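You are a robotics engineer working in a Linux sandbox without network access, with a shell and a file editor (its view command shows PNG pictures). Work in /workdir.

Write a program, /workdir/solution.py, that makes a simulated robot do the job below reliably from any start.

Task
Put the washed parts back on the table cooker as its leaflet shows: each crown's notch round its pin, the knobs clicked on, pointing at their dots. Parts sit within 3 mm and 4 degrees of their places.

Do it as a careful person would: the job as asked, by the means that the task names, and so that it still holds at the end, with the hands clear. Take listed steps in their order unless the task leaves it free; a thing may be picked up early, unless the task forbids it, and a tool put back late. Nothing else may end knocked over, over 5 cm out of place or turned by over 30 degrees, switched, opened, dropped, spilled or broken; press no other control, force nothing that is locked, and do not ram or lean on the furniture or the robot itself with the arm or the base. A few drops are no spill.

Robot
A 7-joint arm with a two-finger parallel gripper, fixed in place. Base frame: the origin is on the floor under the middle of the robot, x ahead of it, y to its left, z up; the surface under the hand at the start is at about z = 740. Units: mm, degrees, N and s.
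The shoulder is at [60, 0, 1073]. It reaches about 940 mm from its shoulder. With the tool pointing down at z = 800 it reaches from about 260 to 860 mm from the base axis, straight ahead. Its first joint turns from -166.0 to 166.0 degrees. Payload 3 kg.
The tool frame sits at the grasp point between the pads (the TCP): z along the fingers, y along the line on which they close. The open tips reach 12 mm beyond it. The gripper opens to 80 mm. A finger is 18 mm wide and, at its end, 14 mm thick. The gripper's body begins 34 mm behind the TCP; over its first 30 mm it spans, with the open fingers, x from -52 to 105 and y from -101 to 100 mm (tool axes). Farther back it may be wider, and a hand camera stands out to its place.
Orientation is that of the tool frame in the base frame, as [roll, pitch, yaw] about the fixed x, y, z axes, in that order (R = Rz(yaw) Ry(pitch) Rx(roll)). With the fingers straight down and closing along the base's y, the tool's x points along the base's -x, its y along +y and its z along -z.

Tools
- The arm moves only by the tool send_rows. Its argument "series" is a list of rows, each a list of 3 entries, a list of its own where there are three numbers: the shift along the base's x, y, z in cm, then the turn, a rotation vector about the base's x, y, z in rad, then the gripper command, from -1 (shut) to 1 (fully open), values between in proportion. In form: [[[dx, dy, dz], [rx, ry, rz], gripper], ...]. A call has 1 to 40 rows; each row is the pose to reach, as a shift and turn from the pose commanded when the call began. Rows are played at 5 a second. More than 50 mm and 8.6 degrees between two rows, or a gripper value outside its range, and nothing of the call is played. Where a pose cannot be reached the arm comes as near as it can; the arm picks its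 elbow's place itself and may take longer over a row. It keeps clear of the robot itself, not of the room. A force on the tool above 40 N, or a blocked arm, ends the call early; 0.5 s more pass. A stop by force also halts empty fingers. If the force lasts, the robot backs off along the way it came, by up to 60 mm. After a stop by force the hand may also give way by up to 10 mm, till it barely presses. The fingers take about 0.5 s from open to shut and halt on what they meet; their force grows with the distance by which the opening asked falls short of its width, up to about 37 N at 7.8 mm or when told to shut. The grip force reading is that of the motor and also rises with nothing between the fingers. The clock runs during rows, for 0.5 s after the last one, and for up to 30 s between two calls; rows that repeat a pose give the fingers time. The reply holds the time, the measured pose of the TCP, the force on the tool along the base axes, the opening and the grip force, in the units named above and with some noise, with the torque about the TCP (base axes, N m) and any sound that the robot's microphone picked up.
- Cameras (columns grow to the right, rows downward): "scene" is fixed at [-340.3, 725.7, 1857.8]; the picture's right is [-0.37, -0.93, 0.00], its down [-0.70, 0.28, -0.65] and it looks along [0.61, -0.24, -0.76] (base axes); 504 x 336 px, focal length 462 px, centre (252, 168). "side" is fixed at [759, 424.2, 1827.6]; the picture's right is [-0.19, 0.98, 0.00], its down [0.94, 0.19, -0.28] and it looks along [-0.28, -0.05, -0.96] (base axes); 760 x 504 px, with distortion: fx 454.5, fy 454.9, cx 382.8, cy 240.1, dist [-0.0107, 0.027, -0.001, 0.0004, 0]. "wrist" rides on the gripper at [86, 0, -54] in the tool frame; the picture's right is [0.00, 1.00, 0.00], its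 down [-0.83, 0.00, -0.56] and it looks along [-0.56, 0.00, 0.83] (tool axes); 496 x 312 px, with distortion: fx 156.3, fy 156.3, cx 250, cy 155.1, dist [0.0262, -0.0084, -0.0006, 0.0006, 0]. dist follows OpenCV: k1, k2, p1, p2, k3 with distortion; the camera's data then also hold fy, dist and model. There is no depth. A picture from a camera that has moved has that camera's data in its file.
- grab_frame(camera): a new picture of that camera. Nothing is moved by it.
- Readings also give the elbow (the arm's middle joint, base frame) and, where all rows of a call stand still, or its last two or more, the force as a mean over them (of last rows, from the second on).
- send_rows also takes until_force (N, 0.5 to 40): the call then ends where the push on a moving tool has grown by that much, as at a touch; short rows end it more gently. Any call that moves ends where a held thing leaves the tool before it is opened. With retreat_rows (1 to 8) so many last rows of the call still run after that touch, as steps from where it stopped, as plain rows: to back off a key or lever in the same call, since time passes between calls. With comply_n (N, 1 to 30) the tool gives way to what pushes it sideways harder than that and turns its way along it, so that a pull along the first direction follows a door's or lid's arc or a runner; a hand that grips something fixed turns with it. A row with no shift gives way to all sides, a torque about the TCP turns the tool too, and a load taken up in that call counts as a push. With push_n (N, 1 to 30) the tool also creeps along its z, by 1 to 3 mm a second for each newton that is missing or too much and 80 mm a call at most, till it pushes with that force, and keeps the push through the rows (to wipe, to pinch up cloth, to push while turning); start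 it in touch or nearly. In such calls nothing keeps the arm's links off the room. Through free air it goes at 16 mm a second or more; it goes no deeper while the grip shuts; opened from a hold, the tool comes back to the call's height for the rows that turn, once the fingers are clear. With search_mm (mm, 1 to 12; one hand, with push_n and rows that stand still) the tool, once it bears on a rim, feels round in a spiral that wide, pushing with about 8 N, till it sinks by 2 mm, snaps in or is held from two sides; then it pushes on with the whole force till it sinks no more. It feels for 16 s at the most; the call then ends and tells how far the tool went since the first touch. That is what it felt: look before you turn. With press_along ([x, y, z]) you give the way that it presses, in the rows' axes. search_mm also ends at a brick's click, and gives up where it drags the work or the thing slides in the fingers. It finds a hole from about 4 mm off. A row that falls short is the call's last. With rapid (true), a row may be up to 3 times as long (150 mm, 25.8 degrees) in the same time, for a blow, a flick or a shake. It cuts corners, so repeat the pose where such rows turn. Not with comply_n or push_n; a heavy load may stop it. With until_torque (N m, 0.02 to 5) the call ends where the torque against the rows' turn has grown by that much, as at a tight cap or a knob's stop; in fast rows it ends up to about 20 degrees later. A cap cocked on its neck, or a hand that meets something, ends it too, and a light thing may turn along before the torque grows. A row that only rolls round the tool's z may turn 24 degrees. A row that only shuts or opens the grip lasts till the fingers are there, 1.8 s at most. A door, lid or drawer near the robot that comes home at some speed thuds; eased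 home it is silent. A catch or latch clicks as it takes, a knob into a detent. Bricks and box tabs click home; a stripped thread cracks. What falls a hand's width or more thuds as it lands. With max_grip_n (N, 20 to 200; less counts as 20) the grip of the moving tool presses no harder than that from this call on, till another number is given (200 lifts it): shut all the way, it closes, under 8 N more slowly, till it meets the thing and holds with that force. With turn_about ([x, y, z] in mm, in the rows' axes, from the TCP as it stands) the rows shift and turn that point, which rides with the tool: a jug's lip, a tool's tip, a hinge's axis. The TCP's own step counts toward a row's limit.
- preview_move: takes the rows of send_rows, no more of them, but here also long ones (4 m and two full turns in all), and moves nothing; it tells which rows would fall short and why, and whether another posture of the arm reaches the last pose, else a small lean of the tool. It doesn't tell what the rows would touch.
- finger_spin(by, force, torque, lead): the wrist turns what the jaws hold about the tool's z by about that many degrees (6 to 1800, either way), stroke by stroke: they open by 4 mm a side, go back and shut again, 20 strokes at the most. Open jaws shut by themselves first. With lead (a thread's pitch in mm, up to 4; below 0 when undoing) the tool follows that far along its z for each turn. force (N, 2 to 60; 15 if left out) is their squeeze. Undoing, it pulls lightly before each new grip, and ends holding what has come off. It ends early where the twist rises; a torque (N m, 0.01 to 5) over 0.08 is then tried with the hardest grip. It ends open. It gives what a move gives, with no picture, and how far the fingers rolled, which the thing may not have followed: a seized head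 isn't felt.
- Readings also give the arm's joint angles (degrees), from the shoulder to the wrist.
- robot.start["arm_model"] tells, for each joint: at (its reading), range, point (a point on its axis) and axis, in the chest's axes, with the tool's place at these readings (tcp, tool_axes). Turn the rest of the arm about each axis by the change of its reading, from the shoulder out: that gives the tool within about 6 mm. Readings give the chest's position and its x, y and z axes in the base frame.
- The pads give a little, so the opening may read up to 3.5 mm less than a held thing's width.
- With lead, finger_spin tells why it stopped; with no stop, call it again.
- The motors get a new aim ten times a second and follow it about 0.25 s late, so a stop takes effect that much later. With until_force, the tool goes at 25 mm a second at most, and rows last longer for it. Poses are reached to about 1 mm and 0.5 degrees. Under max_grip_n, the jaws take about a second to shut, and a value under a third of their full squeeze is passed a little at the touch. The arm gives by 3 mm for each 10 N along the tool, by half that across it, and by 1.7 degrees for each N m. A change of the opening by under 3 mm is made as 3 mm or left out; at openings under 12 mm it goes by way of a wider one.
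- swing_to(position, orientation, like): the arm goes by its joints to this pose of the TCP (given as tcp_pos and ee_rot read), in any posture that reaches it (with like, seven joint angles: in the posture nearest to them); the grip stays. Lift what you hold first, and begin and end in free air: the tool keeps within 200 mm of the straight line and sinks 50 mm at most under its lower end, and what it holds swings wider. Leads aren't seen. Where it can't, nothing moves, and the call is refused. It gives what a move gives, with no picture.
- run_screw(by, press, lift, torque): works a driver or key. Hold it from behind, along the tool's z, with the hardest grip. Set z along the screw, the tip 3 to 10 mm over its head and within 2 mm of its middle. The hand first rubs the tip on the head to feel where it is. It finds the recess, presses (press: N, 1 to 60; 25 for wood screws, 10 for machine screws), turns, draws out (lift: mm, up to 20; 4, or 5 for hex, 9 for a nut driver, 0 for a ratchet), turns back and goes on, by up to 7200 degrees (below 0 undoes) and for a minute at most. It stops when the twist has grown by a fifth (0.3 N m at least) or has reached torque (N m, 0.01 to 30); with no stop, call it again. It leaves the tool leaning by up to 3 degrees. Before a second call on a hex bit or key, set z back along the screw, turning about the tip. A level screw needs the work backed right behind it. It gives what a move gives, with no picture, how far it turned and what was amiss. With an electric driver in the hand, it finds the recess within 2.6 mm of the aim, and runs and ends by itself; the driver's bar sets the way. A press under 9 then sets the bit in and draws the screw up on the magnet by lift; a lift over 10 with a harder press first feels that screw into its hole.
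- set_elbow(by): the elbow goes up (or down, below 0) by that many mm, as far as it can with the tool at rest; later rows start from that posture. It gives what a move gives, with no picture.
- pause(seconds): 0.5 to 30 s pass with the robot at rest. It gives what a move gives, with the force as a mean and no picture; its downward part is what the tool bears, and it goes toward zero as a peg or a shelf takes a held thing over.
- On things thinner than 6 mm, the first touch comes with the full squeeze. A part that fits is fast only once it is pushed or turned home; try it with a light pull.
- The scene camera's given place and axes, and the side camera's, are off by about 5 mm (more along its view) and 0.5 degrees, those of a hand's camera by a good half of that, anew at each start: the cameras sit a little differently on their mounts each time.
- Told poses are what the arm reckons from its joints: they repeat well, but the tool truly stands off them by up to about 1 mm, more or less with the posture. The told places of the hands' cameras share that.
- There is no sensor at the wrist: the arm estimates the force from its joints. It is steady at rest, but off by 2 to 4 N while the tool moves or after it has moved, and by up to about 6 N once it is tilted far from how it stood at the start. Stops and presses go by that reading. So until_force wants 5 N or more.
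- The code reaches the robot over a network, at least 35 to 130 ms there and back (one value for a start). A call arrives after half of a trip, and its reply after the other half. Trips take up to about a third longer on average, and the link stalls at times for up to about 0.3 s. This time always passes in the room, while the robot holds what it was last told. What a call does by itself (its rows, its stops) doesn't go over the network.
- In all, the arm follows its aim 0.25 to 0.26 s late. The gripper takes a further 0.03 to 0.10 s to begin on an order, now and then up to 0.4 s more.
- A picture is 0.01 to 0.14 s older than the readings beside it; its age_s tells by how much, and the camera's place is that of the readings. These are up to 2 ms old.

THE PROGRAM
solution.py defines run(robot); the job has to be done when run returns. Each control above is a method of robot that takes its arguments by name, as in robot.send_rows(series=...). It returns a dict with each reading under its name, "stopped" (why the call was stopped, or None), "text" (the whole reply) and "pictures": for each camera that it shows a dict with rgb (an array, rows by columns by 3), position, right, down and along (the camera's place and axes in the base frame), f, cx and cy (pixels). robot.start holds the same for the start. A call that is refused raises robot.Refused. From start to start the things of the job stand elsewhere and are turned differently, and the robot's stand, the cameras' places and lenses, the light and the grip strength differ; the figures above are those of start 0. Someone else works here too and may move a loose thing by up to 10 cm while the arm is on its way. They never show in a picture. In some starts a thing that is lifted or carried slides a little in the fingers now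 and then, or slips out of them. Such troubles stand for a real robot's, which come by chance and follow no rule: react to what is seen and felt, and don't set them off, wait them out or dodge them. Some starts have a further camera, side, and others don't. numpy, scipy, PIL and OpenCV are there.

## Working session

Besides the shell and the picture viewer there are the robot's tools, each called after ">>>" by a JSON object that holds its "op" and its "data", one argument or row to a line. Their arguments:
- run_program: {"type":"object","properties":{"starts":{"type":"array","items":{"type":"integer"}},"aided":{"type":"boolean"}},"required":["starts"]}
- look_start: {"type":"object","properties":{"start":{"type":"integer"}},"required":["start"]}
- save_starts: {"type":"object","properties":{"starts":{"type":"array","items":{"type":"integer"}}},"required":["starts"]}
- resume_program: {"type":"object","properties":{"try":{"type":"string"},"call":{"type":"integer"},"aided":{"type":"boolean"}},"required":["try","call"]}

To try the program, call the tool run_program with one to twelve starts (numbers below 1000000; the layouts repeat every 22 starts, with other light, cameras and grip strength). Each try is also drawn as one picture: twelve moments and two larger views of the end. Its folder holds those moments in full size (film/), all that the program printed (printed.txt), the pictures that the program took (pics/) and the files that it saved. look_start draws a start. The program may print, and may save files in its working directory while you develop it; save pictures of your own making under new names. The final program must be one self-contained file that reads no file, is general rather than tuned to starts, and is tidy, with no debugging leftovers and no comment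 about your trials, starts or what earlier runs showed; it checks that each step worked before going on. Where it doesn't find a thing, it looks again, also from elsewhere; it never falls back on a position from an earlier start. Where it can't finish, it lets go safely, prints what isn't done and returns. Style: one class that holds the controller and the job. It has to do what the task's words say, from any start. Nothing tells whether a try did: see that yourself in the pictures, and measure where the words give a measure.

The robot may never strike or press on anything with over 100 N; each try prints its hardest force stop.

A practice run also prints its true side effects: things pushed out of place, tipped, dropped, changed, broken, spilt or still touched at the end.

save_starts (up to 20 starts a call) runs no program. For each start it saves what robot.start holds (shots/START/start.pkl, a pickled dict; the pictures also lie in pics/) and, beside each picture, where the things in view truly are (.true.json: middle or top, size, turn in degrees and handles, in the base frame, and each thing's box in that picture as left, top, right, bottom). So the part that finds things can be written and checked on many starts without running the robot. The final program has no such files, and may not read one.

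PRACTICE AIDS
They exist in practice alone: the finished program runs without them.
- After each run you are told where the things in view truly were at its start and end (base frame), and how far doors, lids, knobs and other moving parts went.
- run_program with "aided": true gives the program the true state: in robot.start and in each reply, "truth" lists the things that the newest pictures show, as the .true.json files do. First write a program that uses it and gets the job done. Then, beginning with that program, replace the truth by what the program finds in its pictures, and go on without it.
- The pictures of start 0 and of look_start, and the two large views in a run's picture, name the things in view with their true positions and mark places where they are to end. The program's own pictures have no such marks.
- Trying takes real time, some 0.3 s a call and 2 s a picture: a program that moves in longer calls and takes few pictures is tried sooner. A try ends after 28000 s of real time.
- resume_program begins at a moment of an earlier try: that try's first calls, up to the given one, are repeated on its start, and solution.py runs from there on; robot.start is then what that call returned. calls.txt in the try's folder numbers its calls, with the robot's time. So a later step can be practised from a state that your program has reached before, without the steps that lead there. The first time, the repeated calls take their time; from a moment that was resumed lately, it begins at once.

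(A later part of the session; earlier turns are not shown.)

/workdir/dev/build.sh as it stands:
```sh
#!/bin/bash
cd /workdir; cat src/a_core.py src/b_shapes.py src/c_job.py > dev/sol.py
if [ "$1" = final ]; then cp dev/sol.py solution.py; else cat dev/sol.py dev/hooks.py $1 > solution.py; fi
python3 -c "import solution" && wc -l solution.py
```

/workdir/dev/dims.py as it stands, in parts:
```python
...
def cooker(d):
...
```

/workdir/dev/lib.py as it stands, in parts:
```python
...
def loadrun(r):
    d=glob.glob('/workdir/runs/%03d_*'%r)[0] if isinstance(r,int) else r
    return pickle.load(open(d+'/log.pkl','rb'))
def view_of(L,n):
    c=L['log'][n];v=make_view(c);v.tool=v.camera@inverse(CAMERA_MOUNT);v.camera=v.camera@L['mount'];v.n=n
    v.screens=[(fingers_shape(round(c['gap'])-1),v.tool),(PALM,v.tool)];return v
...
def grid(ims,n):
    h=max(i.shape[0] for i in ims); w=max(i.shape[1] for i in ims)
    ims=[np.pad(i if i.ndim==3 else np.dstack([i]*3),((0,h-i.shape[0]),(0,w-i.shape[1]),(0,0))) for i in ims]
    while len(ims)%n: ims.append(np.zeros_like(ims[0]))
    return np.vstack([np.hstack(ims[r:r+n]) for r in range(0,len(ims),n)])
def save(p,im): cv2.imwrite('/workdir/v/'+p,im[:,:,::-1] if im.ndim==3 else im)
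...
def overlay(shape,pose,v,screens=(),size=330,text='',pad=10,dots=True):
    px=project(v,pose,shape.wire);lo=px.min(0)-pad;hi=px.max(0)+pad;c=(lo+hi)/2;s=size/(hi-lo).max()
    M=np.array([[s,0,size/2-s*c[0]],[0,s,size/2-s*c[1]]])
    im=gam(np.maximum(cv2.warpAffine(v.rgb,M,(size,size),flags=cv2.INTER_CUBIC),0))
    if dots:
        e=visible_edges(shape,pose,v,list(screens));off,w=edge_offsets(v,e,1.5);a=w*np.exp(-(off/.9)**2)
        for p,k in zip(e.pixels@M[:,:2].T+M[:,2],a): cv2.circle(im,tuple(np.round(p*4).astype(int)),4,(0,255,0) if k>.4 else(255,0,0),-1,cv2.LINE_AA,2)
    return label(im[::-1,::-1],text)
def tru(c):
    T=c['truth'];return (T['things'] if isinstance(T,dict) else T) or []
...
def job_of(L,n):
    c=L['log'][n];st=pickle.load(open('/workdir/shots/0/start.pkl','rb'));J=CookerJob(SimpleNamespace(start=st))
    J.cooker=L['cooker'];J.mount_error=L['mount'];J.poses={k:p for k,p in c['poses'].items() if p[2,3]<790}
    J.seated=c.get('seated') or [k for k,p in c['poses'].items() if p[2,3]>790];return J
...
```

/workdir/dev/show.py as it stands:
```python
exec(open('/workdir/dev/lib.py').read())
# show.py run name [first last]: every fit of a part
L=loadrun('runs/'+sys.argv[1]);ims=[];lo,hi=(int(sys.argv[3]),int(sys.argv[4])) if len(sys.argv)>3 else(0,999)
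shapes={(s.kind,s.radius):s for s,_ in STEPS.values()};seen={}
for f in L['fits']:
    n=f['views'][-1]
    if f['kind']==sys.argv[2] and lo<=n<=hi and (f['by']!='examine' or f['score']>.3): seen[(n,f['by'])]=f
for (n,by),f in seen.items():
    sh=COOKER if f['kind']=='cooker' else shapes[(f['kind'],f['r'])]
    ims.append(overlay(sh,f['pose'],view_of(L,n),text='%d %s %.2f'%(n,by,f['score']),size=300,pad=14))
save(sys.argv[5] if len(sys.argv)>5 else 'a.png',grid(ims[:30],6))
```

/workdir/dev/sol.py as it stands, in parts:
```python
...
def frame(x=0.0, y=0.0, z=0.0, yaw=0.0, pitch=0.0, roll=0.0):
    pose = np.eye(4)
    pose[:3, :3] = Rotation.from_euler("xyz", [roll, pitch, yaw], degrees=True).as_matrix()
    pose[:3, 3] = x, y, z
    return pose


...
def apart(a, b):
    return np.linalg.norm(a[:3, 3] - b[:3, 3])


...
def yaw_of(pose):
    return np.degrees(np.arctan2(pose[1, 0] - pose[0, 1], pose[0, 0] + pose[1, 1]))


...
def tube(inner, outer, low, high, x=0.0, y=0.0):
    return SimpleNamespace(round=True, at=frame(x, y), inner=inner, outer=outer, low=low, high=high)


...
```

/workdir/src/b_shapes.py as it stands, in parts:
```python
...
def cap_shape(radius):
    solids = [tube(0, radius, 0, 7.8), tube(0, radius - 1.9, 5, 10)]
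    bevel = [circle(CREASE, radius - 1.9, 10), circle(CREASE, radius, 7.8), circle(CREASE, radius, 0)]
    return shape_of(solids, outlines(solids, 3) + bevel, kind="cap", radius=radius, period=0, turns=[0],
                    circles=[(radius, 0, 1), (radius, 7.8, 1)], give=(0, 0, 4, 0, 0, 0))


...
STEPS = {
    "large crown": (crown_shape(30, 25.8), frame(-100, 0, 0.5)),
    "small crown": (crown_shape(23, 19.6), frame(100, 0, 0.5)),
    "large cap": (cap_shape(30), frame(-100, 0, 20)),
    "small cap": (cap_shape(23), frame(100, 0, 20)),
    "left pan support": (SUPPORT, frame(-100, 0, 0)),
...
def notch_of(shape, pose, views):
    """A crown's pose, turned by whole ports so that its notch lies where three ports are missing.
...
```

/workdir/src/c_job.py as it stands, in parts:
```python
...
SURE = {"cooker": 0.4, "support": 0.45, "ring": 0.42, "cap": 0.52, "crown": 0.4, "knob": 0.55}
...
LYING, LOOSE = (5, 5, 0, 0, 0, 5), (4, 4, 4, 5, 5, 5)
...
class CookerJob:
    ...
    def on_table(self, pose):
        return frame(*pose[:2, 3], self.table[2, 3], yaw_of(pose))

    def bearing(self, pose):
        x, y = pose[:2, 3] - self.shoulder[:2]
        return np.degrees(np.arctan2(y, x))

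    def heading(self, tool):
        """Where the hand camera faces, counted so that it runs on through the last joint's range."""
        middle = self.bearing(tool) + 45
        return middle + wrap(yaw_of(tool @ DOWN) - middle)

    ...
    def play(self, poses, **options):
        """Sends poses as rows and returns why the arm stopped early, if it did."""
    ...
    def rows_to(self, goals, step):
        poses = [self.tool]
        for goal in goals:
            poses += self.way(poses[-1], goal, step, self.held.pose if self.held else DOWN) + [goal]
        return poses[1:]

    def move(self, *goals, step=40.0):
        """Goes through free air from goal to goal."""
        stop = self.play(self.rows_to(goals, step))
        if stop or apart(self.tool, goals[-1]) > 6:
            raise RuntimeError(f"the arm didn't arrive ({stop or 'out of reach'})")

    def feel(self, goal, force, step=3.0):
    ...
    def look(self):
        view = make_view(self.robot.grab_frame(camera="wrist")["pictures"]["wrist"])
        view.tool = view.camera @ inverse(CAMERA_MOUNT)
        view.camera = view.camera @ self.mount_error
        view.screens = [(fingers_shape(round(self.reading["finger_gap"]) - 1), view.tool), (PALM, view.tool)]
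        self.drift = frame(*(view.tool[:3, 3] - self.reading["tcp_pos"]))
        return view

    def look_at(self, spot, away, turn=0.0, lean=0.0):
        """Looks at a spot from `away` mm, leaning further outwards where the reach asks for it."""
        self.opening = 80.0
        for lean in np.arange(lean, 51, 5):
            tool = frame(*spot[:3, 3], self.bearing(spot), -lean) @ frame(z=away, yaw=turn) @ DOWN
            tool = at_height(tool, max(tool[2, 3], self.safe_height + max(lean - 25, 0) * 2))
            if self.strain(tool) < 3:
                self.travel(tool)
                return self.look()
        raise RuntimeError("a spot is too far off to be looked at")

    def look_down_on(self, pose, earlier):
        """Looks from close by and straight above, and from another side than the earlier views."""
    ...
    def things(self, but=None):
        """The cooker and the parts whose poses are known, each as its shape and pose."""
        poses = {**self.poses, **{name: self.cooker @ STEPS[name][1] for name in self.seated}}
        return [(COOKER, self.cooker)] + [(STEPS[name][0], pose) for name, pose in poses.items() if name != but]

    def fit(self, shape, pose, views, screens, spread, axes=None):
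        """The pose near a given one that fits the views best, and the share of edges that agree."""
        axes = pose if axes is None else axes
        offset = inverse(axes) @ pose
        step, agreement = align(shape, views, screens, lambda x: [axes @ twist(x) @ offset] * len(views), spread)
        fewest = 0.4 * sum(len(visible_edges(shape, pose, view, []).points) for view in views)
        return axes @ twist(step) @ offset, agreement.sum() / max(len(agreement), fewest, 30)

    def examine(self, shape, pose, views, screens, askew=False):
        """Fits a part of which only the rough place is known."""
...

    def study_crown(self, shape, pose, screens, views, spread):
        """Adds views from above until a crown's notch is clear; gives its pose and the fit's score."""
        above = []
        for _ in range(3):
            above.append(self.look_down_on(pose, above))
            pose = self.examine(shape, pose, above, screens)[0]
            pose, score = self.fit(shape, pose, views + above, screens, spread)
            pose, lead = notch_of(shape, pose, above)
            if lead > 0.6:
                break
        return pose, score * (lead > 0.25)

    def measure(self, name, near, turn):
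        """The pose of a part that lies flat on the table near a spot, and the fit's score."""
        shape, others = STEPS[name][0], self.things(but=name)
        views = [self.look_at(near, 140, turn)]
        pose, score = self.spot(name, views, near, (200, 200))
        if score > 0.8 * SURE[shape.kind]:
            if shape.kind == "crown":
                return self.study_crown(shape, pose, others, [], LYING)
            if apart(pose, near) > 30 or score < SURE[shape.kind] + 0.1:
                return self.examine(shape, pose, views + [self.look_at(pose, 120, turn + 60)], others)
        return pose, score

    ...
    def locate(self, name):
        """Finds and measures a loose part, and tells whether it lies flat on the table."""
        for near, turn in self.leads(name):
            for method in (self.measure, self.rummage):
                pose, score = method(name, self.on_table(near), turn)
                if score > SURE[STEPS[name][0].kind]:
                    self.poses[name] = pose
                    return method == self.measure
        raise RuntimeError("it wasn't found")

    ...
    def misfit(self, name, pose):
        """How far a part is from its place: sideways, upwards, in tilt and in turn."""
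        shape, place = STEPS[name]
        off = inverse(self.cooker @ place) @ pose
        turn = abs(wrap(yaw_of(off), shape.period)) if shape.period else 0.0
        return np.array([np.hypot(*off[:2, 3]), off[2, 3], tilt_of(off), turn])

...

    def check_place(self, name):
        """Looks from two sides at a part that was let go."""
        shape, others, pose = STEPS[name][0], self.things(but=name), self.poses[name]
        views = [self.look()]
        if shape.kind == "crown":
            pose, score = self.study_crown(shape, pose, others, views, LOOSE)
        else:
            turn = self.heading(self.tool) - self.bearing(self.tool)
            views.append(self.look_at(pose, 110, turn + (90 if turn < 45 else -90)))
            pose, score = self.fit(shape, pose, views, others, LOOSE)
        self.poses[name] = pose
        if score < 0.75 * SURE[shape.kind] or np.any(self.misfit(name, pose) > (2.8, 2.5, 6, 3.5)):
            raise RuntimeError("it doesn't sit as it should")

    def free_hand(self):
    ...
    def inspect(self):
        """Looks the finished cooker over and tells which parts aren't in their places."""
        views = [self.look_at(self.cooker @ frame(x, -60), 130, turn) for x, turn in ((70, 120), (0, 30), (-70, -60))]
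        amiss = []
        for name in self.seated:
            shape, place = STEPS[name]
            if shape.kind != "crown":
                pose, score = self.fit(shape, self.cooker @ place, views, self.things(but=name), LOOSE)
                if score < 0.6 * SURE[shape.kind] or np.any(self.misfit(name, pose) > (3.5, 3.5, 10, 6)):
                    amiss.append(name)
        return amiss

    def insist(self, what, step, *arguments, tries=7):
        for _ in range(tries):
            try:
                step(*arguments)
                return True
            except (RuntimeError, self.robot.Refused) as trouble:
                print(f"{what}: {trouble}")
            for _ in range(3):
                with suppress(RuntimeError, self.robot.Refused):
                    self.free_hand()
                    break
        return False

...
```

```bash
cd /workdir; cat shots/0/pics/*side*.true.json 2>/dev/null | head -c 5000; ls shots/0 shots/0/pics
```

```text
{"time_s": 0.0, "things": [{"name": "large burner crown", "centre": [268.0, 581.0, 752.0], "size": [60.0, 58.0, 25.0], "yaw": -44.0, "tilt": 0, "foot_top_z": [740.0, 765.0], "box": [472, 176, 496, 200]}, {"name": "large burner cap", "centre": [481.0, 241.0, 745.0], "size": [60.0, 60.0, 10.0], "yaw": -13.0, "tilt": 0, "foot_top_z": [740.0, 750.0], "box": [321, 231, 347, 255]}, {"name": "pan support", "centre": [432.0, 749.0, 762.0], "size": [141.0, 141.0, 44.0], "yaw": -126.0, "tilt": 0, "foot_top_z": [740.0, 784.0], "box": [512, 229, 579, 293]}, {"name": "small burner crown", "centre": [406.0, 319.0, 752.0], "size": [44.0, 44.0, 25.0], "yaw": -169.0, "tilt": 0, "foot_top_z": [740.0, 765.0], "box": [362, 211, 380, 229]}, {"name": "small burner cap", "centre": [262.0, 434.0, 745.0], "size": [46.0, 46.0, 10.0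], "yaw": 140.0, "tilt": 0, "foot_top_z": [740.0, 750.0], "box": [417, 168, 436, 185]}, {"name": "pan support", "centre": [829.0, 251.0, 762.0], "size": [141.0, 141.0, 44.0], "yaw": 138.0, "tilt": 0, "foot_top_z": [740.0, 784.0], "box": [267, 355, 336, 426]}, {"name": "coffee pot ring", "centre": [708.0, 131.0, 746.0], "size": [98.0, 98.0, 12.0], "yaw": 119.0, "tilt": 0, "foot_top_z": [740.0, 752.0], "box": [244, 304, 288, 348]}, {"name": "cooker knob", "centre": [333.0, 411.0, 752.0], "size": [35.0, 35.0, 24.0], "yaw": -162.0, "tilt": 0, "foot_top_z": [740.0, 764.0], "box": [405, 194, 421, 207]}, {"name": "cooker knob", "centre": [567.0, 190.0, 752.0], "size": [35.0, 35.0, 24.0], "yaw": -164.0, "tilt": 0, "foot_top_z": [740.0, 764.0], "box": [297, 265, 313, 280]}, {"name": "table cooker", "centre": [577.0, 443.0, 780.0], "size": [400.0, 264.0, 80.0], "yaw": -45.0, "tilt": 0, "foot_top_z": [740.0, 820.0], "box": [305, 203, 506, 384]}]}shots/0:
pics
start.pkl

shots/0/pics:
000_scene.json
000_scene.png
000_scene.true.json
000_side.json
000_side.png
000_side.true.json
000_wrist.json
000_wrist.png
000_wrist.true.json
```

```bash
cd /workdir; awk '$2>214 && $2<251' runs/016_start0/calls.txt; cat > /tmp/a.py <<'E'
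exec(open('/workdir/dev/lib.py').read())
L=loadrun('runs/016_start0')
for n in range(33,39):
    c=L['log'][n];print(n,c['t'],c['by'][-2:],c['tcp'],c['rot'],c['q'],c['gap'])
    print([ (t['centre'],t['yaw'],t['tilt']) for t in tru(c) if t['name']=='small burner crown'])
print(L['cooker'], L['log'][36]['held'], L['log'][37]['poses'].keys())
E
python3 /tmp/a.py
```

```text
98 215.7 s send_rows
99 215.8 s grab_frame
100 217.2 s send_rows
101 218.7 s send_rows
102 236.4 s send_rows
103 237.4 s send_rows
104 237.4 s grab_frame
105 239.1 s send_rows
106 240.6 s send_rows
107 241.8 s send_rows
108 243.1 s send_rows
109 244.3 s send_rows
110 248.8 s send_rows
111 248.9 s grab_frame
33 205.1 ['take', 'pick'] [404.8, 319.6, 800.6] [179.9, 0.2, -138.4] [23.8, 20.0, 16.3, 142.0, -16.4, 19.3, 13.1] 61.5
[([406.0, 319.0, 752.0], -169.0, 0)]
34 210.1 ['take', 'pick'] [405.8, 319.3, 760.5] [-179.9, -0.3, -138.5] [27.5, 26.7, 11.7, 139.6, -20.6, 15.3, 16.4] 43.9
[([406.0, 319.0, 753.0], -169.0, 0)]
35 215.7 ['fit_part', 'seat'] [659.0, 383.0, 847.9] [-179.7, -0.4, -15.1] [6.9, 49.4, 32.7, 86.2, -31.0, 53.1, -115.7] 43.9
[([660.0, 383.0, 840.0], -45.0, 0)]
36 237.4 ['fit_part', 'seat'] [657.4, 382.9, 823.4] [-179.9, -0.4, -14.3] [7.8, 51.6, 31.4, 86.0, -31.9, 51.2, -116.0] 43.9
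[([658.0, 383.0, 816.0], -44.0, 0)]
37 248.8 ['measure', 'look_at'] [657.4, 382.9, 886.9] [179.9, 0.2, -147.5] [24.0, 40.5, 10.8, 87.5, -8.7, 52.7, 5.0] 79.9
[([658.0, 383.0, 815.0], -44.0, 0)]
38 251.8 ['rummage', 'look_at'] [657.1, 383.0, 969.7] [179.9, 0.0, 172.8] [29.1, 34.1, 4.6, 84.8, -2.7, 61.2, 41.4] 79.9
[([658.0, 383.0, 815.0], -44.0, 0)]
[[  0.71   0.71   0.   587.97]
 [ -0.71   0.71   0.   452.93]
 [  0.    -0.     1.   801.93]
 [  0.     0.     0.     1.  ]] [[ 0.87  0.5   0.   -0.33]
 [ 0.5  -0.87 -0.    0.23]
 [ 0.    0.   -1.   20.53]
 [ 0.    0.    0.    1.  ]] dict_keys(['left pan support', 'right pan support', 'coffee pot ring', 'large cap', 'small cap', 'left knob', 'right knob'])
```

```bash
cd /workdir; cat > solution.py <<'E'
def run(robot):
    print(robot.start['text'])
E
cat runs/016_start0/calls.txt | head -3
```

```text
1 5.9 s send_rows
2 6.0 s grab_frame
3 9.9 s send_rows
```

>>> {"op": "resume_program", "data": {
  "try": "016_start0",
  "call": 106
}}

```text
start 0: the program ran to its end; ended at 241 s after 0 calls; force stops 0; side effects: none; picture: runs/017_start0/film.png
truly, at the start (base frame, mm): large burner crown middle [268.0, 581.0, 752.0], turned -44.0 degrees; large burner cap middle [481.0, 241.0, 745.0], turned -13.0 degrees; pan support middle [432.0, 749.0, 762.0], turned -126.0 degrees; small burner crown middle [406.0, 319.0, 752.0], turned -169.0 degrees; small burner cap middle [262.0, 434.0, 745.0], turned 140.0 degrees; pan support middle [829.0, 251.0, 762.0], turned 138.0 degrees; coffee pot ring middle [708.0, 131.0, 746.0], turned 119.0 degrees; cooker knob middle [333.0, 411.0, 752.0], turned -162.0 degrees; cooker knob middle [567.0, 190.0, 752.0], turned -164.0 degrees; table cooker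 middle [577.0, 443.0, 780.0], turned -45.0 degrees
truly, at the end (base frame, mm): large burner crown middle [518.0, 525.0, 815.0], turned -45.0 degrees; large burner cap middle [481.0, 241.0, 745.0], turned -13.0 degrees; pan support middle [432.0, 749.0, 762.0], turned -126.0 degrees; small burner crown middle [658.0, 383.0, 815.0], turned -44.0 degrees; small burner cap middle [262.0, 434.0, 745.0], turned 140.0 degrees; pan support middle [829.0, 251.0, 762.0], turned 138.0 degrees; coffee pot ring middle [708.0, 131.0, 746.0], turned 119.0 degrees; cooker knob middle [333.0, 411.0, 752.0], turned -162.0 degrees; cooker knob middle [567.0, 190.0, 752.0], turned -164.0 degrees; table cooker middle [577.0, 442.0, 780.0], turned -45.0 degrees; cooker leaflet middle [821.0, 630.0, 873.0], turned -47.0 degrees
time_s: 240.6
tcp_pos: [653.8, 381.6, 863.7]
ee_rot: [179.8, 0.0, -14.6]
force: [1.1, 2.3, 1.4]
ft_torque: [-0.21, 0.01, -0.05]
finger_gap: 58.8
grip_force: 0.0
joint angles: [6.5, 47.4, 33.2, 87.3, -29.8, 54.5, -116.5]
elbow: [332.1, 77.1, 1236.2]
joints allow a turn about the tool's z of: [270.0, -100.0]
chest position: [-0.0, -0.0, 1073.0]
chest axes: [[1.0, 0.0, 0.0], [0.0, 1.0, 0.0], [0.0, 0.0, 1.0]]
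```

```bash
cd /workdir; cat > solution.py <<'E'
def run(robot):
    print(robot.start['text'])
    for k in range(2):
        r=robot.send_rows(series=[[[0,0,0],[0,0,0],58.9/40-1]]*2)
        print(r['text'][:200])
    r=robot.send_rows(series=[[[0,0,k*1.125],[0,0,0],58.9/40-1] for k in (1,2,3,4,4)])
    print(r['text'][:200])
    r=robot.send_rows(series=[[[0,0,0],[0,0,0],58.9/40-1]]*2)
    print(r['text'][:200])
E
```

```text
(no output)
```

>>> {"op": "resume_program", "data": {
  "try": "016_start0",
  "call": 105
}}

```text
start 0: the program ran to its end; ended at 243 s after 4 calls; force stops 0; side effects: none; picture: runs/018_start0/film.png
truly, at the start (base frame, mm): large burner crown middle [268.0, 581.0, 752.0], turned -44.0 degrees; large burner cap middle [481.0, 241.0, 745.0], turned -13.0 degrees; pan support middle [432.0, 749.0, 762.0], turned -126.0 degrees; small burner crown middle [406.0, 319.0, 752.0], turned -169.0 degrees; small burner cap middle [262.0, 434.0, 745.0], turned 140.0 degrees; pan support middle [829.0, 251.0, 762.0], turned 138.0 degrees; coffee pot ring middle [708.0, 131.0, 746.0], turned 119.0 degrees; cooker knob middle [333.0, 411.0, 752.0], turned -162.0 degrees; cooker knob middle [567.0, 190.0, 752.0], turned -164.0 degrees; table cooker middle [577.0, 443.0, 780.0], turned -45.0 degrees
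truly, at the end (base frame, mm): large burner crown middle [518.0, 525.0, 815.0], turned -45.0 degrees; large burner cap middle [481.0, 241.0, 745.0], turned -13.0 degrees; pan support middle [432.0, 749.0, 762.0], turned -126.0 degrees; small burner crown middle [658.0, 383.0, 815.0], turned -44.0 degrees; small burner cap middle [262.0, 434.0, 745.0], turned 140.0 degrees; pan support middle [829.0, 251.0, 762.0], turned 138.0 degrees; coffee pot ring middle [708.0, 131.0, 746.0], turned 119.0 degrees; cooker knob middle [333.0, 411.0, 752.0], turned -162.0 degrees; cooker knob middle [567.0, 190.0, 752.0], turned -164.0 degrees; table cooker middle [577.0, 442.0, 780.0], turned -45.0 degrees; cooker leaflet middle [821.0, 630.0, 873.0], turned -47.0 degrees
time_s: 239.1
tcp_pos: [657.4, 382.8, 823.3]
ee_rot: [180.0, -0.4, -14.3]
force: [-0.6, 2.0, 0.6]
mean force: [-0.46, 2.22, 0.68]
ft_torque: [-0.17, -0.1, 0.02]
finger_gap: 58.8
grip_force: 0.1
joint angles: [7.8, 51.6, 31.4, 85.9, -31.9, 51.3, -116.0]
elbow: [343.0, 82.0, 1214.0]
joints allow a turn about the tool's z of: [270.0, -100.0]
chest position: [-0.0, -0.0, 1073.0]
chest axes: [[1.0, 0.0, 0.0], [0.0, 1.0, 0.0], [0.0, 0.0, 1.0]]
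time_s: 240.0
tcp_pos: [657.5, 382.8, 823.3]
ee_rot: [180.0, -0.4, -14.3]
force: [-0.5, 2.1, 0.6]
mean force: [-0.6, 2.04, 0.63]
ft_torque: [-0.18, -0.09, 0.02]
finger_gap: 58.8
grip_force: 0.0
joint 
time_s: 241.0
tcp_pos: [657.5, 382.8, 823.3]
ee_rot: [180.0, -0.4, -14.3]
force: [-0.6, 2.0, 0.7]
mean force: [-0.6, 2.04, 0.63]
ft_torque: [-0.17, -0.09, 0.02]
finger_gap: 58.8
grip_force: 0.1
joint 
time_s: 242.5
tcp_pos: [654.3, 382.2, 863.7]
ee_rot: [179.8, 0.0, -14.6]
force: [-0.3, 0.9, -2.0]
ft_torque: [-0.1, -0.1, -0.09]
finger_gap: 58.8
grip_force: 0.0
joint angles: [6.6, 47.5, 33.2, 87.0, 
time_s: 243.5
tcp_pos: [654.3, 382.3, 863.5]
ee_rot: [179.8, 0.0, -14.6]
force: [-0.4, 0.8, -2.1]
mean force: [-0.32, 0.86, -2.04]
ft_torque: [-0.08, -0.12, -0.1]
finger_gap: 58.8
grip_force: 0.0
join
```

>>> {"op": "resume_program", "data": {
  "try": "016_start0",
  "call": 103
}}

```text
start 0: the program ran to its end; ended at 242 s after 4 calls; force stops 0; side effects: none; picture: runs/019_start0/film.png
truly, at the start (base frame, mm): large burner crown middle [268.0, 581.0, 752.0], turned -44.0 degrees; large burner cap middle [481.0, 241.0, 745.0], turned -13.0 degrees; pan support middle [432.0, 749.0, 762.0], turned -126.0 degrees; small burner crown middle [406.0, 319.0, 752.0], turned -169.0 degrees; small burner cap middle [262.0, 434.0, 745.0], turned 140.0 degrees; pan support middle [829.0, 251.0, 762.0], turned 138.0 degrees; coffee pot ring middle [708.0, 131.0, 746.0], turned 119.0 degrees; cooker knob middle [333.0, 411.0, 752.0], turned -162.0 degrees; cooker knob middle [567.0, 190.0, 752.0], turned -164.0 degrees; table cooker middle [577.0, 443.0, 780.0], turned -45.0 degrees
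truly, at the end (base frame, mm): large burner crown middle [518.0, 525.0, 815.0], turned -45.0 degrees; large burner cap middle [481.0, 241.0, 745.0], turned -13.0 degrees; pan support middle [432.0, 749.0, 762.0], turned -126.0 degrees; small burner crown middle [658.0, 383.0, 815.0], turned -44.0 degrees; small burner cap middle [262.0, 434.0, 745.0], turned 140.0 degrees; pan support middle [829.0, 251.0, 762.0], turned 138.0 degrees; coffee pot ring middle [708.0, 131.0, 746.0], turned 119.0 degrees; cooker knob middle [333.0, 411.0, 752.0], turned -162.0 degrees; cooker knob middle [567.0, 190.0, 752.0], turned -164.0 degrees; table cooker middle [577.0, 442.0, 780.0], turned -45.0 degrees; cooker leaflet middle [821.0, 630.0, 873.0], turned -47.0 degrees
time_s: 237.4
tcp_pos: [657.4, 382.7, 823.3]
ee_rot: [-179.9, -0.4, -14.3]
force: [6.6, 4.4, 6.9]
ft_torque: [-0.22, -0.17, 0.09]
finger_gap: 43.9
grip_force: 37.1
joint angles: [7.8, 51.6, 31.4, 86.0, -31.9, 51.2, -116.0]
elbow: [343.1, 82.1, 1214.2]
joints allow a turn about the tool's z of: [270.0, -100.0]
chest position: [-0.0, -0.0, 1073.0]
chest axes: [[1.0, 0.0, 0.0], [0.0, 1.0, 0.0], [0.0, 0.0, 1.0]]
time_s: 238.9
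tcp_pos: [657.4, 382.8, 823.3]
ee_rot: [180.0, -0.4, -14.3]
force: [-0.7, 1.7, 0.8]
mean force: [-0.49, 1.83, 0.86]
ft_torque: [-0.14, -0.1, 0.01]
finger_gap: 58.8
grip_force: 0.1
joint 
time_s: 239.9
tcp_pos: [657.5, 382.8, 823.3]
ee_rot: [180.0, -0.4, -14.3]
force: [-0.6, 1.7, 0.8]
mean force: [-0.68, 1.73, 0.84]
ft_torque: [-0.14, -0.09, 0.01]
finger_gap: 58.8
grip_force: 0.0
joint
time_s: 241.5
tcp_pos: [654.2, 381.7, 863.7]
ee_rot: [179.8, 0.0, -14.6]
force: [0.0, 0.7, 1.4]
ft_torque: [-0.1, -0.03, -0.04]
finger_gap: 58.8
grip_force: 0.1
joint angles: [6.5, 47.4, 33.2, 87.2, -
time_s: 242.4
tcp_pos: [654.1, 381.8, 863.5]
ee_rot: [179.8, 0.0, -14.6]
force: [0.0, 0.6, 1.3]
mean force: [0.05, 0.71, 1.23]
ft_torque: [-0.09, -0.03, -0.03]
finger_gap: 58.8
grip_force: 0.0
joint a
```

```bash
cd /workdir; cat > solution.py <<'E'
def run(robot):
    def go(dz,n=4):
        r=robot.send_rows(series=[[[0,0,min(k,n)*dz/10/n],[0,0,0],58.9/40-1] for k in range(1,n+2)])
        print(dz,r['tcp_pos'],r['ee_rot'],r['force'],r['joint angles'],r['stopped'])
    go(5);go(5);go(35);go(45);go(-45);go(-35);go(35)
E
```

```text
(no output)
```

>>> {"op": "resume_program", "data": {
  "try": "016_start0",
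  "call": 105
}}

```text
start 0: the program ran to its end; ended at 250 s after 7 calls; force stops 0; side effects: none; picture: runs/020_start0/film.png
truly, at the start (base frame, mm): large burner crown middle [268.0, 581.0, 752.0], turned -44.0 degrees; large burner cap middle [481.0, 241.0, 745.0], turned -13.0 degrees; pan support middle [432.0, 749.0, 762.0], turned -126.0 degrees; small burner crown middle [406.0, 319.0, 752.0], turned -169.0 degrees; small burner cap middle [262.0, 434.0, 745.0], turned 140.0 degrees; pan support middle [829.0, 251.0, 762.0], turned 138.0 degrees; coffee pot ring middle [708.0, 131.0, 746.0], turned 119.0 degrees; cooker knob middle [333.0, 411.0, 752.0], turned -162.0 degrees; cooker knob middle [567.0, 190.0, 752.0], turned -164.0 degrees; table cooker middle [577.0, 443.0, 780.0], turned -45.0 degrees
truly, at the end (base frame, mm): large burner crown middle [518.0, 525.0, 815.0], turned -45.0 degrees; large burner cap middle [481.0, 241.0, 745.0], turned -13.0 degrees; pan support middle [432.0, 749.0, 762.0], turned -126.0 degrees; small burner crown middle [658.0, 383.0, 815.0], turned -44.0 degrees; small burner cap middle [262.0, 434.0, 745.0], turned 140.0 degrees; pan support middle [829.0, 251.0, 762.0], turned 138.0 degrees; coffee pot ring middle [708.0, 131.0, 746.0], turned 119.0 degrees; cooker knob middle [333.0, 411.0, 752.0], turned -162.0 degrees; cooker knob middle [567.0, 190.0, 752.0], turned -164.0 degrees; table cooker middle [577.0, 442.0, 780.0], turned -45.0 degrees; cooker leaflet middle [821.0, 630.0, 873.0], turned -47.0 degrees
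5 [653.8, 382.3, 823.3] [179.8, 0.0, -14.6] [-0.1, 1.8, 1.3] [7.7, 51.3, 31.5, 86.5, -31.6, 51.5, -115.6] None
5 [654.3, 382.4, 828.4] [179.8, 0.0, -14.6] [-0.8, 1.4, 0.2] [7.6, 50.8, 31.7, 86.5, -31.4, 51.9, -115.7] None
35 [654.3, 381.8, 863.7] [179.8, 0.0, -14.7] [-1.4, 1.2, -0.1] [6.6, 47.5, 33.2, 87.0, -29.8, 54.7, -116.5] None
45 [654.0, 382.3, 908.4] [179.8, 0.0, -14.7] [-0.2, 1.4, -0.2] [5.6, 43.7, 34.9, 86.7, -27.8, 58.6, -117.5] None
-45 [654.4, 382.0, 863.5] [179.7, 0.0, -14.7] [-1.6, 1.1, 1.4] [6.7, 47.4, 33.0, 87.0, -29.7, 54.7, -116.5] None
-35 [654.3, 382.3, 828.5] [179.8, 0.0, -14.6] [-0.2, 1.4, 0.2] [7.8, 50.7, 31.5, 86.5, -31.2, 51.9, -115.8] None
35 [654.6, 382.0, 864.0] [179.7, 0.0, -14.7] [0.5, 0.9, 0.2] [6.8, 47.4, 32.9, 87.0, -29.6, 54.7, -116.6] None
```

```bash
cd /workdir; python3 dev/show.py 016_start1 crown 20 32
```

```text
(no output)
```

View /workdir/v/a.png

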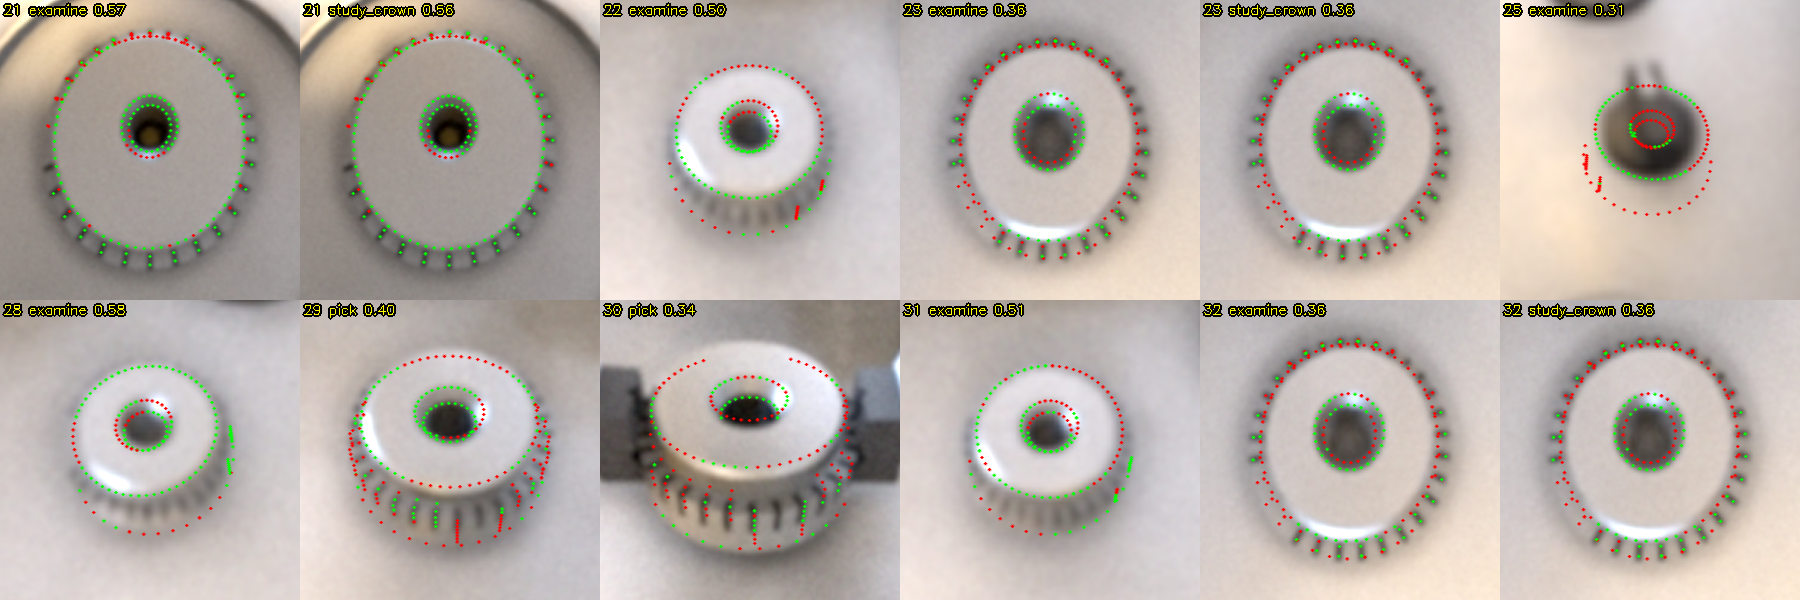

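```bash
cd /workdir; cat runs/016_start20/printed.txt; grep -n "== large cap" -A26 runs/016_start20/trace.txt | head -40; cat > /tmp/a.py <<'E'
exec(open('/workdir/dev/lib.py').read())
ims=[]
for r in sorted(glob.glob('runs/016_*')):
    L=loadrun(r)
    for f in L['fits']:
        if f['by']=='check_place':
            n=f['views'][-1];name=L['log'][n]['name'];J=job_of(L,n);shape,place=STEPS[name]
            views=[view_of(L,k) for k in f['views']];others=J.things(but=name)
            p0=J.cooker@place;p0=frame(*p0[:3,3],yaw_of(f['pose']))
            a,sa=J.fit(shape,p0,views,others,LYING);b,sb=J.fit(shape,p0,views,others,LOOSE)
            print(r[-8:],name,'level %.2f'%sa,J.misfit(name,a).round(1),'loose %.2f'%sb,J.misfit(name,b).round(1),'run %.2f'%f['score'],J.misfit(name,f['pose']).round(1))
            if shape.kind=='cap': ims+=[overlay(shape,a,v,others,size=220,text='%s %.2f'%(r[-7:],sa)) for v in views]
save('a.png',grid(ims,8))
E
python3 /tmp/a.py
```

```text
large cap: it doesn't sit as it should
large cap: a spot is too far off to be looked at
large cap: it wasn't found
large cap: a spot is too far off to be looked at
large cap: it wasn't found
large cap: it wasn't found
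large cap: it wasn't found
Not done: large cap, small cap, left pan support, right pan support, coffee pot ring, left knob, right knob
59:  156 == large cap cpu 23
60-  159   examine cap 30 [27] [499.2 169.3 740.5] -44.9  0.71
61-  159  plan 0.0 head 135 -> 135 tilt 0 z 13 w 60 strain 0.0 0.0 out 0.0 clear [16. 25. 25.  9.] 
62-  167   fit pick cap [28] [ 0.2 -0.1 -0.  -0.  -0.   0. ] 0.77
63-  172   grip 0 58.9 36.4
64-  172   fit pick cap [29] [-0.3 -0.4 -0.  -0.  -0.   0. ] 0.66
65-  177   fit check_hold cap [30] [ 0.  -0.  -0.3 -0.  -0.  -0. ] 0.64
66-  177   fit check_cooker cooker [30] [-0.2  0.1 -0.   0.  -0.   0.1] 0.64
67-  180   play 8 7 z 835.8 want 828.4 gap 58.9   in row 6: TOUCH
68-  180   fit check_hold cap [31] [ 0.  -0.  -0.4 -0.  -0.  -0. ] 0.60
69-  180   misfit [1.1 0.2 0.  0. ]
70-  187   fit check_place cap [32, 33] [ 1.   0.2  2.5  5.9 -0.1 -0. ] 0.52
71-  187   misfit [1.4 2.7 5.9 0. ]
72-  187 !! it doesn't sit as it should
73:  190 == large cap cpu 24
74-  202   examine cap 30 [35, 36] [446.4 524.  822.6] -44.9 tilt 2 0.66
75-  202   examine cap 30 [35, 36] [466.2 544.9 733. ] -50.7 tilt 44 0.00
76-  202   examine cap 30 [35, 36] [472.1 702.6 795. ] -45.2 tilt 13 0.24
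77-  202   examine cap 30 [35, 36] [620.9 525.2 843.7] -45.8 tilt 22 0.44
78-  202   examine cap 30 [35, 36] [596.6 593.9 826.6] -44.5 tilt 9 0.34
79-  202   examine cap 30 [35, 36] [369.8 624.7 803.4] -45.5 tilt 7 0.22
80-  218   examine cap 30 [37, 38, 39] [635.  523.1 853.1] -45.3 tilt 7 0.17
81-  230   examine support 73 [42] [290.9 676.6 740.5] 43.4  0.90
82-  230   examine support 73 [42] [129.3 777.5 740.5] 15.8  0.15
83-  230   examine support 73 [41] [731.9 247.1 740.5] -16.0  0.23
84-  230   examine support 73 [41] [359.5 793.3 740.5] -30.7  0.12
85-  230   examine support 73 [41] [735.  224.2 740.5] 94.3  0.16
86-  230   examine ring 50 [40] [720.6 235.4 740.5] 11.4  0.74
87-  230   examine cap 30 [41] [199.5 433.4 740.5] -45.0  0.21
88-  230   examine cap 30 [41] [917.1 306.1 740.5] -45.0  0.44
89-  230   examine cap 30 [41] [492.1 642.7 740.5] -45.0  0.00
90-  230   examine cap 30 [41] [516.  870.4 740.5] -45.0  0.00
91-  230   examine cap 23 [41] [192.3 431.4 740.5] -45.0  0.77
92-  230   examine knob 18 [40] [611.7 116.1 740.5] 113.3  0.83
93-  230   examine knob 18 [41] [242.2 372.5 740.5] 94.0  0.80
94-  250   examine cap 30 [43] [1083.   189.6  740.5] -45.0  0.23
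95-  250   examine cap 30 [43] [951.3 357.6 740.5] -45.0  0.23
96-  250   examine cap 30 [43] [858.9 304.7 740.5] -45.0  0.19
97-  250   examine cap 30 [43] [974.3 359.5 740.5] -45.0  0.21
98-  258   examine cap 30 [44, 45] [840.7 305.9 748.1] -43.5 tilt 19 0.20
6_start0 large cap level 0.52 [0.5 0.  0.  0. ] loose 0.54 [ 0.4 -0.   1.5  0. ] run 0.54 [ 0.4 -0.   1.4  0. ]
6_start0 small cap level 0.58 [ 1.1 -0.   0.   0. ] loose 0.63 [ 1.3 -0.1  2.2  0. ] run 0.63 [ 1.3 -0.1  2.1  0. ]
6_start0 left pan support level 0.70 [0.6 0.  0.  0.2] loose 0.70 [ 0.6 -0.1  0.3  0.2] run 0.70 [ 0.6 -0.1  0.   0.2]
6_start0 right pan support level 0.69 [ 0.4 -0.   0.   0.1] loose 0.70 [ 0.4 -0.2  0.2  0.1] run 0.70 [ 0.4 -0.2  0.   0.1]
6_start0 coffee pot ring level 0.66 [ 0.9 -0.   0.   0.4] loose 0.67 [ 0.9 -0.2  0.4  0.4] run 0.67 [ 0.9 -0.2  0.   0.4]
6_start1 large cap level 0.49 [ 0.5 -0.   0.   0. ] loose 0.55 [1.3 1.3 3.9 0. ] run 0.55 [1.3 1.3 3.9 0. ]
6_start1 small cap level 0.53 [ 0.9 -0.   0.   0. ] loose 0.54 [ 1.  -0.4  0.6  0. ] run 0.54 [ 1.  -0.4  0.4  0. ]
6_start1 left pan support level 0.68 [ 1.1 -0.   0.   0.2] loose 0.68 [ 1.1 -0.3  0.1  0.2] run 0.68 [ 1.1 -0.3  0.   0.2]
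6_start1 right pan support level 0.78 [1.2 0.  0.  0. ] loose 0.78 [1.3 0.2 0.2 0. ] run 0.78 [1.3 0.2 0.  0. ]
_start16 large cap level 0.56 [0.8 0.  0.  0. ] loose 0.59 [0.5 0.2 2.2 0. ] run 0.59 [0.5 0.2 2.1 0. ]
_start16 small cap level 0.57 [1.2 0.  0.  0. ] loose 0.59 [ 1.1 -0.3  1.6  0. ] run 0.59 [ 1.1 -0.3  1.5  0. ]
_start16 left pan support level 0.72 [0.2 0.  0.  0.2] loose 0.73 [0.2 0.  0.3 0.3] run 0.73 [0.2 0.  0.  0.3]
_start16 right pan support level 0.73 [ 0.6 -0.   0.   0.2] loose 0.74 [ 0.6 -0.1  0.   0.2] run 0.74 [ 0.6 -0.1  0.   0.2]
_start16 coffee pot ring level 0.72 [ 1.1 -0.   0.   0. ] loose 0.73 [ 1.2 -0.3  0.3  0. ] run 0.73 [ 1.2 -0.3  0.   0. ]
6_start2 large cap level 0.59 [ 0.6 -0.   0.   0. ] loose 0.61 [ 0.5 -0.1  1.9  0. ] run 0.61 [ 0.5 -0.1  1.8  0. ]
6_start2 small cap level 0.65 [ 0.6 -0.   0.   0. ] loose 0.66 [ 0.6 -0.1  0.7  0. ] run 0.66 [ 0.6 -0.1  0.5  0. ]
6_start2 left pan support level 0.72 [0.8 0.  0.  0.1] loose 0.73 [0.8 0.2 0.2 0.2] run 0.73 [0.8 0.2 0.  0.2]
6_start2 right pan support level 0.73 [0.8 0.  0.  0.3] loose 0.75 [0.8 0.3 0.1 0.2] run 0.75 [0.8 0.3 0.  0.2]
6_start2 coffee pot ring level 0.74 [0.8 0.  0.  0.1] loose 0.74 [ 0.8 -0.   0.3  0.1] run 0.74 [ 0.8 -0.   0.   0.1]
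_start20 large cap level 0.57 [ 0.7 -0.   0.   0. ] loose 0.57 [ 0.8 -0.3  0.3  0. ] run 0.52 [1.4 2.7 5.9 0. ]
6_start3 large cap level 0.51 [0.4 0.  0.  0. ] loose 0.52 [0.6 0.3 1.7 0. ] run 0.53 [0.6 0.3 1.6 0. ]
6_start3 small cap level 0.64 [ 0.6 -0.   0.   0. ] loose 0.66 [ 0.6 -0.   1.1  0. ] run 0.66 [ 0.6 -0.   1.   0. ]
6_start3 left pan support level 0.66 [ 0.6 -0.   0.   0.2] loose 0.67 [ 0.7 -0.2  0.5  0.3] run 0.67 [ 0.7 -0.2  0.3  0.3]
6_start3 right pan support level 0.68 [0.6 0.  0.  0.2] loose 0.69 [ 0.6 -0.   0.2  0.1] run 0.69 [ 0.6 -0.   0.   0.1]
6_start3 coffee pot ring level 0.68 [ 0.4 -0.   0.   0. ] loose 0.69 [ 0.5 -0.3  0.3  0.1] run 0.69 [ 0.5 -0.3  0.   0.1]
```

View /workdir/v/a.png

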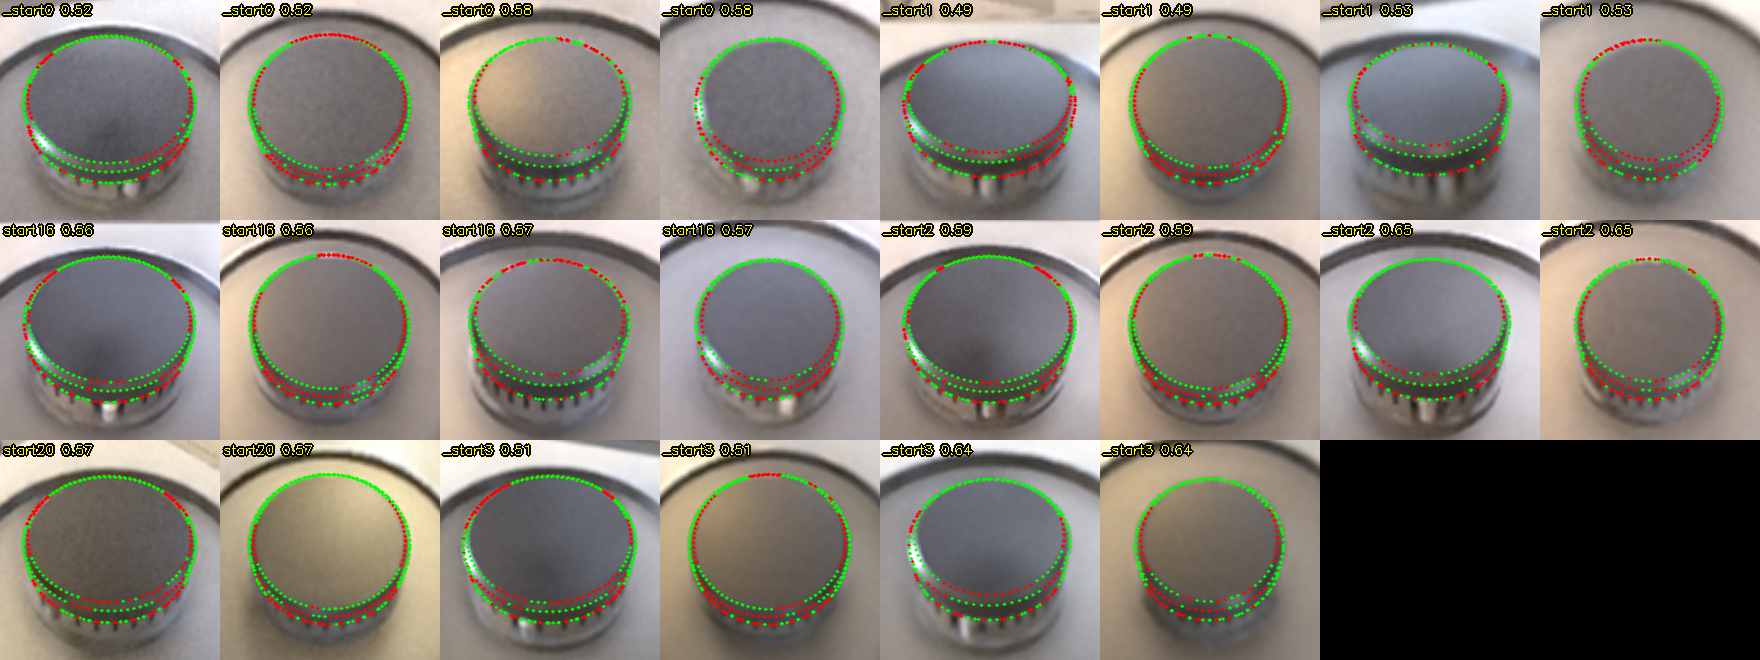

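```bash
cd /workdir; cp -r src src_v2; python3 - <<'E'
import re
p='src/c_job.py';s=open(p).read()
def rep(a,b):
    global s
    assert s.count(a)==1,a
    s=s.replace(a,b)
rep('''        stop = self.play(self.rows_to(goals, step))
        if stop or''','''        stop = self.play(self.rows_to(goals, step))
        if not stop and apart(self.tool, goals[-1]) > 2.5:
            stop = self.play(self.rows_to(goals[-1:], step))
        if stop or''')
rep('''        return pose, score * (lead > 0.25)
''','''        return pose, (score + 0.1 * min(lead, 1)) * (lead > 0.25)
''')
rep('''    def check_place(self, name):
        """Looks from two sides at a part that was let go."""
        shape, others, pose = STEPS[name][0], self.things(but=name), self.poses[name]
        views = [self.look()]
        if shape.kind == "crown":
            pose, score = self.study_crown(shape, pose, others, views, LOOSE)
        else:
            turn = self.heading(self.tool) - self.bearing(self.tool)
            views.append(self.look_at(pose, 110, turn + (90 if turn < 45 else -90)))
            pose, score = self.fit(shape, pose, views, others, LOOSE)
        self.poses[name] = pose
        if score < 0.75 * SURE[shape.kind] or np.any(self.misfit(name, pose) > (2.8, 2.5, 6, 3.5)):
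            raise RuntimeError("it doesn't sit as it should")
''','''    def sits(self, name, views):
        """Whether the views show a part in its place, and not clearly better when it is taken as askew."""
        (shape, place), others = STEPS[name], self.things(but=name)
        pose, score = self.fit(shape, self.cooker @ place, views, others, LYING)
        askew, askew_score = self.fit(shape, pose, views, others, LOOSE)
        if askew_score > score + 0.08:
            pose, score = askew, askew_score
        return score > 0.7 * SURE[shape.kind] and np.all(self.misfit(name, pose) < (2.8, 2.5, 5, 3.5))

    def check_place(self, name):
        """Looks from two sides at a part that was let go."""
        shape, pose = STEPS[name][0], self.poses[name]
        views, turned = [self.look()], 0
        if shape.kind == "crown":
            pose, score = self.study_crown(shape, pose, self.things(but=name), views)
            turned = self.misfit(name, pose)[3] if score else 180
        else:
            turn = self.heading(self.tool) - self.bearing(self.tool)
            views.append(self.look_at(pose, 110, turn + (90 if turn < 45 else -90)))
        if turned > 3.5 or not self.sits(name, views):
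            raise RuntimeError("it doesn't sit as it should")
''')
rep('''    def study_crown(self, shape, pose, screens, views, spread):
        """Adds views from above until a crown's notch is clear; gives its pose and the fit's score."""
        above = []
        for _ in range(3):
            above.append(self.look_down_on(pose, above))
            pose = self.examine(shape, pose, above, screens)[0]
            pose, score = self.fit(shape, pose, views + above, screens, spread)
            pose, lead = notch_of(shape, pose, above)
            if lead > 0.6:
                break
''','''    def study_crown(self, shape, pose, screens, views):
        """Adds views from above until a crown's notch is clear; gives its pose and the fit's score."""
        above = []
        for _ in range(3):
            above.append(self.look_down_on(pose, above))
            pose, score = self.examine(shape, pose, above, screens)
            pose, lead = notch_of(shape, pose, above)
            if lead > 0.6:
                break
        views += above
''')
rep('return self.study_crown(shape, pose, others, [], LYING)','return self.study_crown(shape, pose, others, [])')
rep('''        amiss = []
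        for name in self.seated:
            shape, place = STEPS[name]
            if shape.kind != "crown":
                pose, score = self.fit(shape, self.cooker @ place, views, self.things(but=name), LOOSE)
                if score < 0.6 * SURE[shape.kind] or np.any(self.misfit(name, pose) > (3.5, 3.5, 10, 6)):
                    amiss.append(name)
        return amiss
''','''        return [name for name in self.seated if STEPS[name][0].kind != "crown" and not self.sits(name, views)]
''')
rep('''                pose, score = method(name, self.on_table(near), turn)
                if score > SURE[STEPS[name][0].kind]:
                    self.poses[name] = pose
                    return method == self.measure
''','''                with suppress(LookupError):
                    pose, score = method(name, self.on_table(near), turn)
                    if score > SURE[STEPS[name][0].kind]:
                        self.poses[name] = pose
                        return method == self.measure
''')
rep('raise RuntimeError("a spot is too far off to be looked at")','raise LookupError("a spot is too far off to be looked at")')
s=s.replace('(RuntimeError, self.robot.Refused)','(RuntimeError, LookupError, self.robot.Refused)')
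open(p,'w').write(s)
p='src/b_shapes.py';s=open(p).read()
rep('solids = [tube(0, radius, 0, 7.8), tube(0, radius - 1.9, 5, 10)]','solids = [tube(radius - 3, radius, 0, 7.8), tube(0, radius - 1.9, 5, 10)]')
open(p,'w').write(s)
E
dev/build.sh
```

```text
1181 solution.py
```

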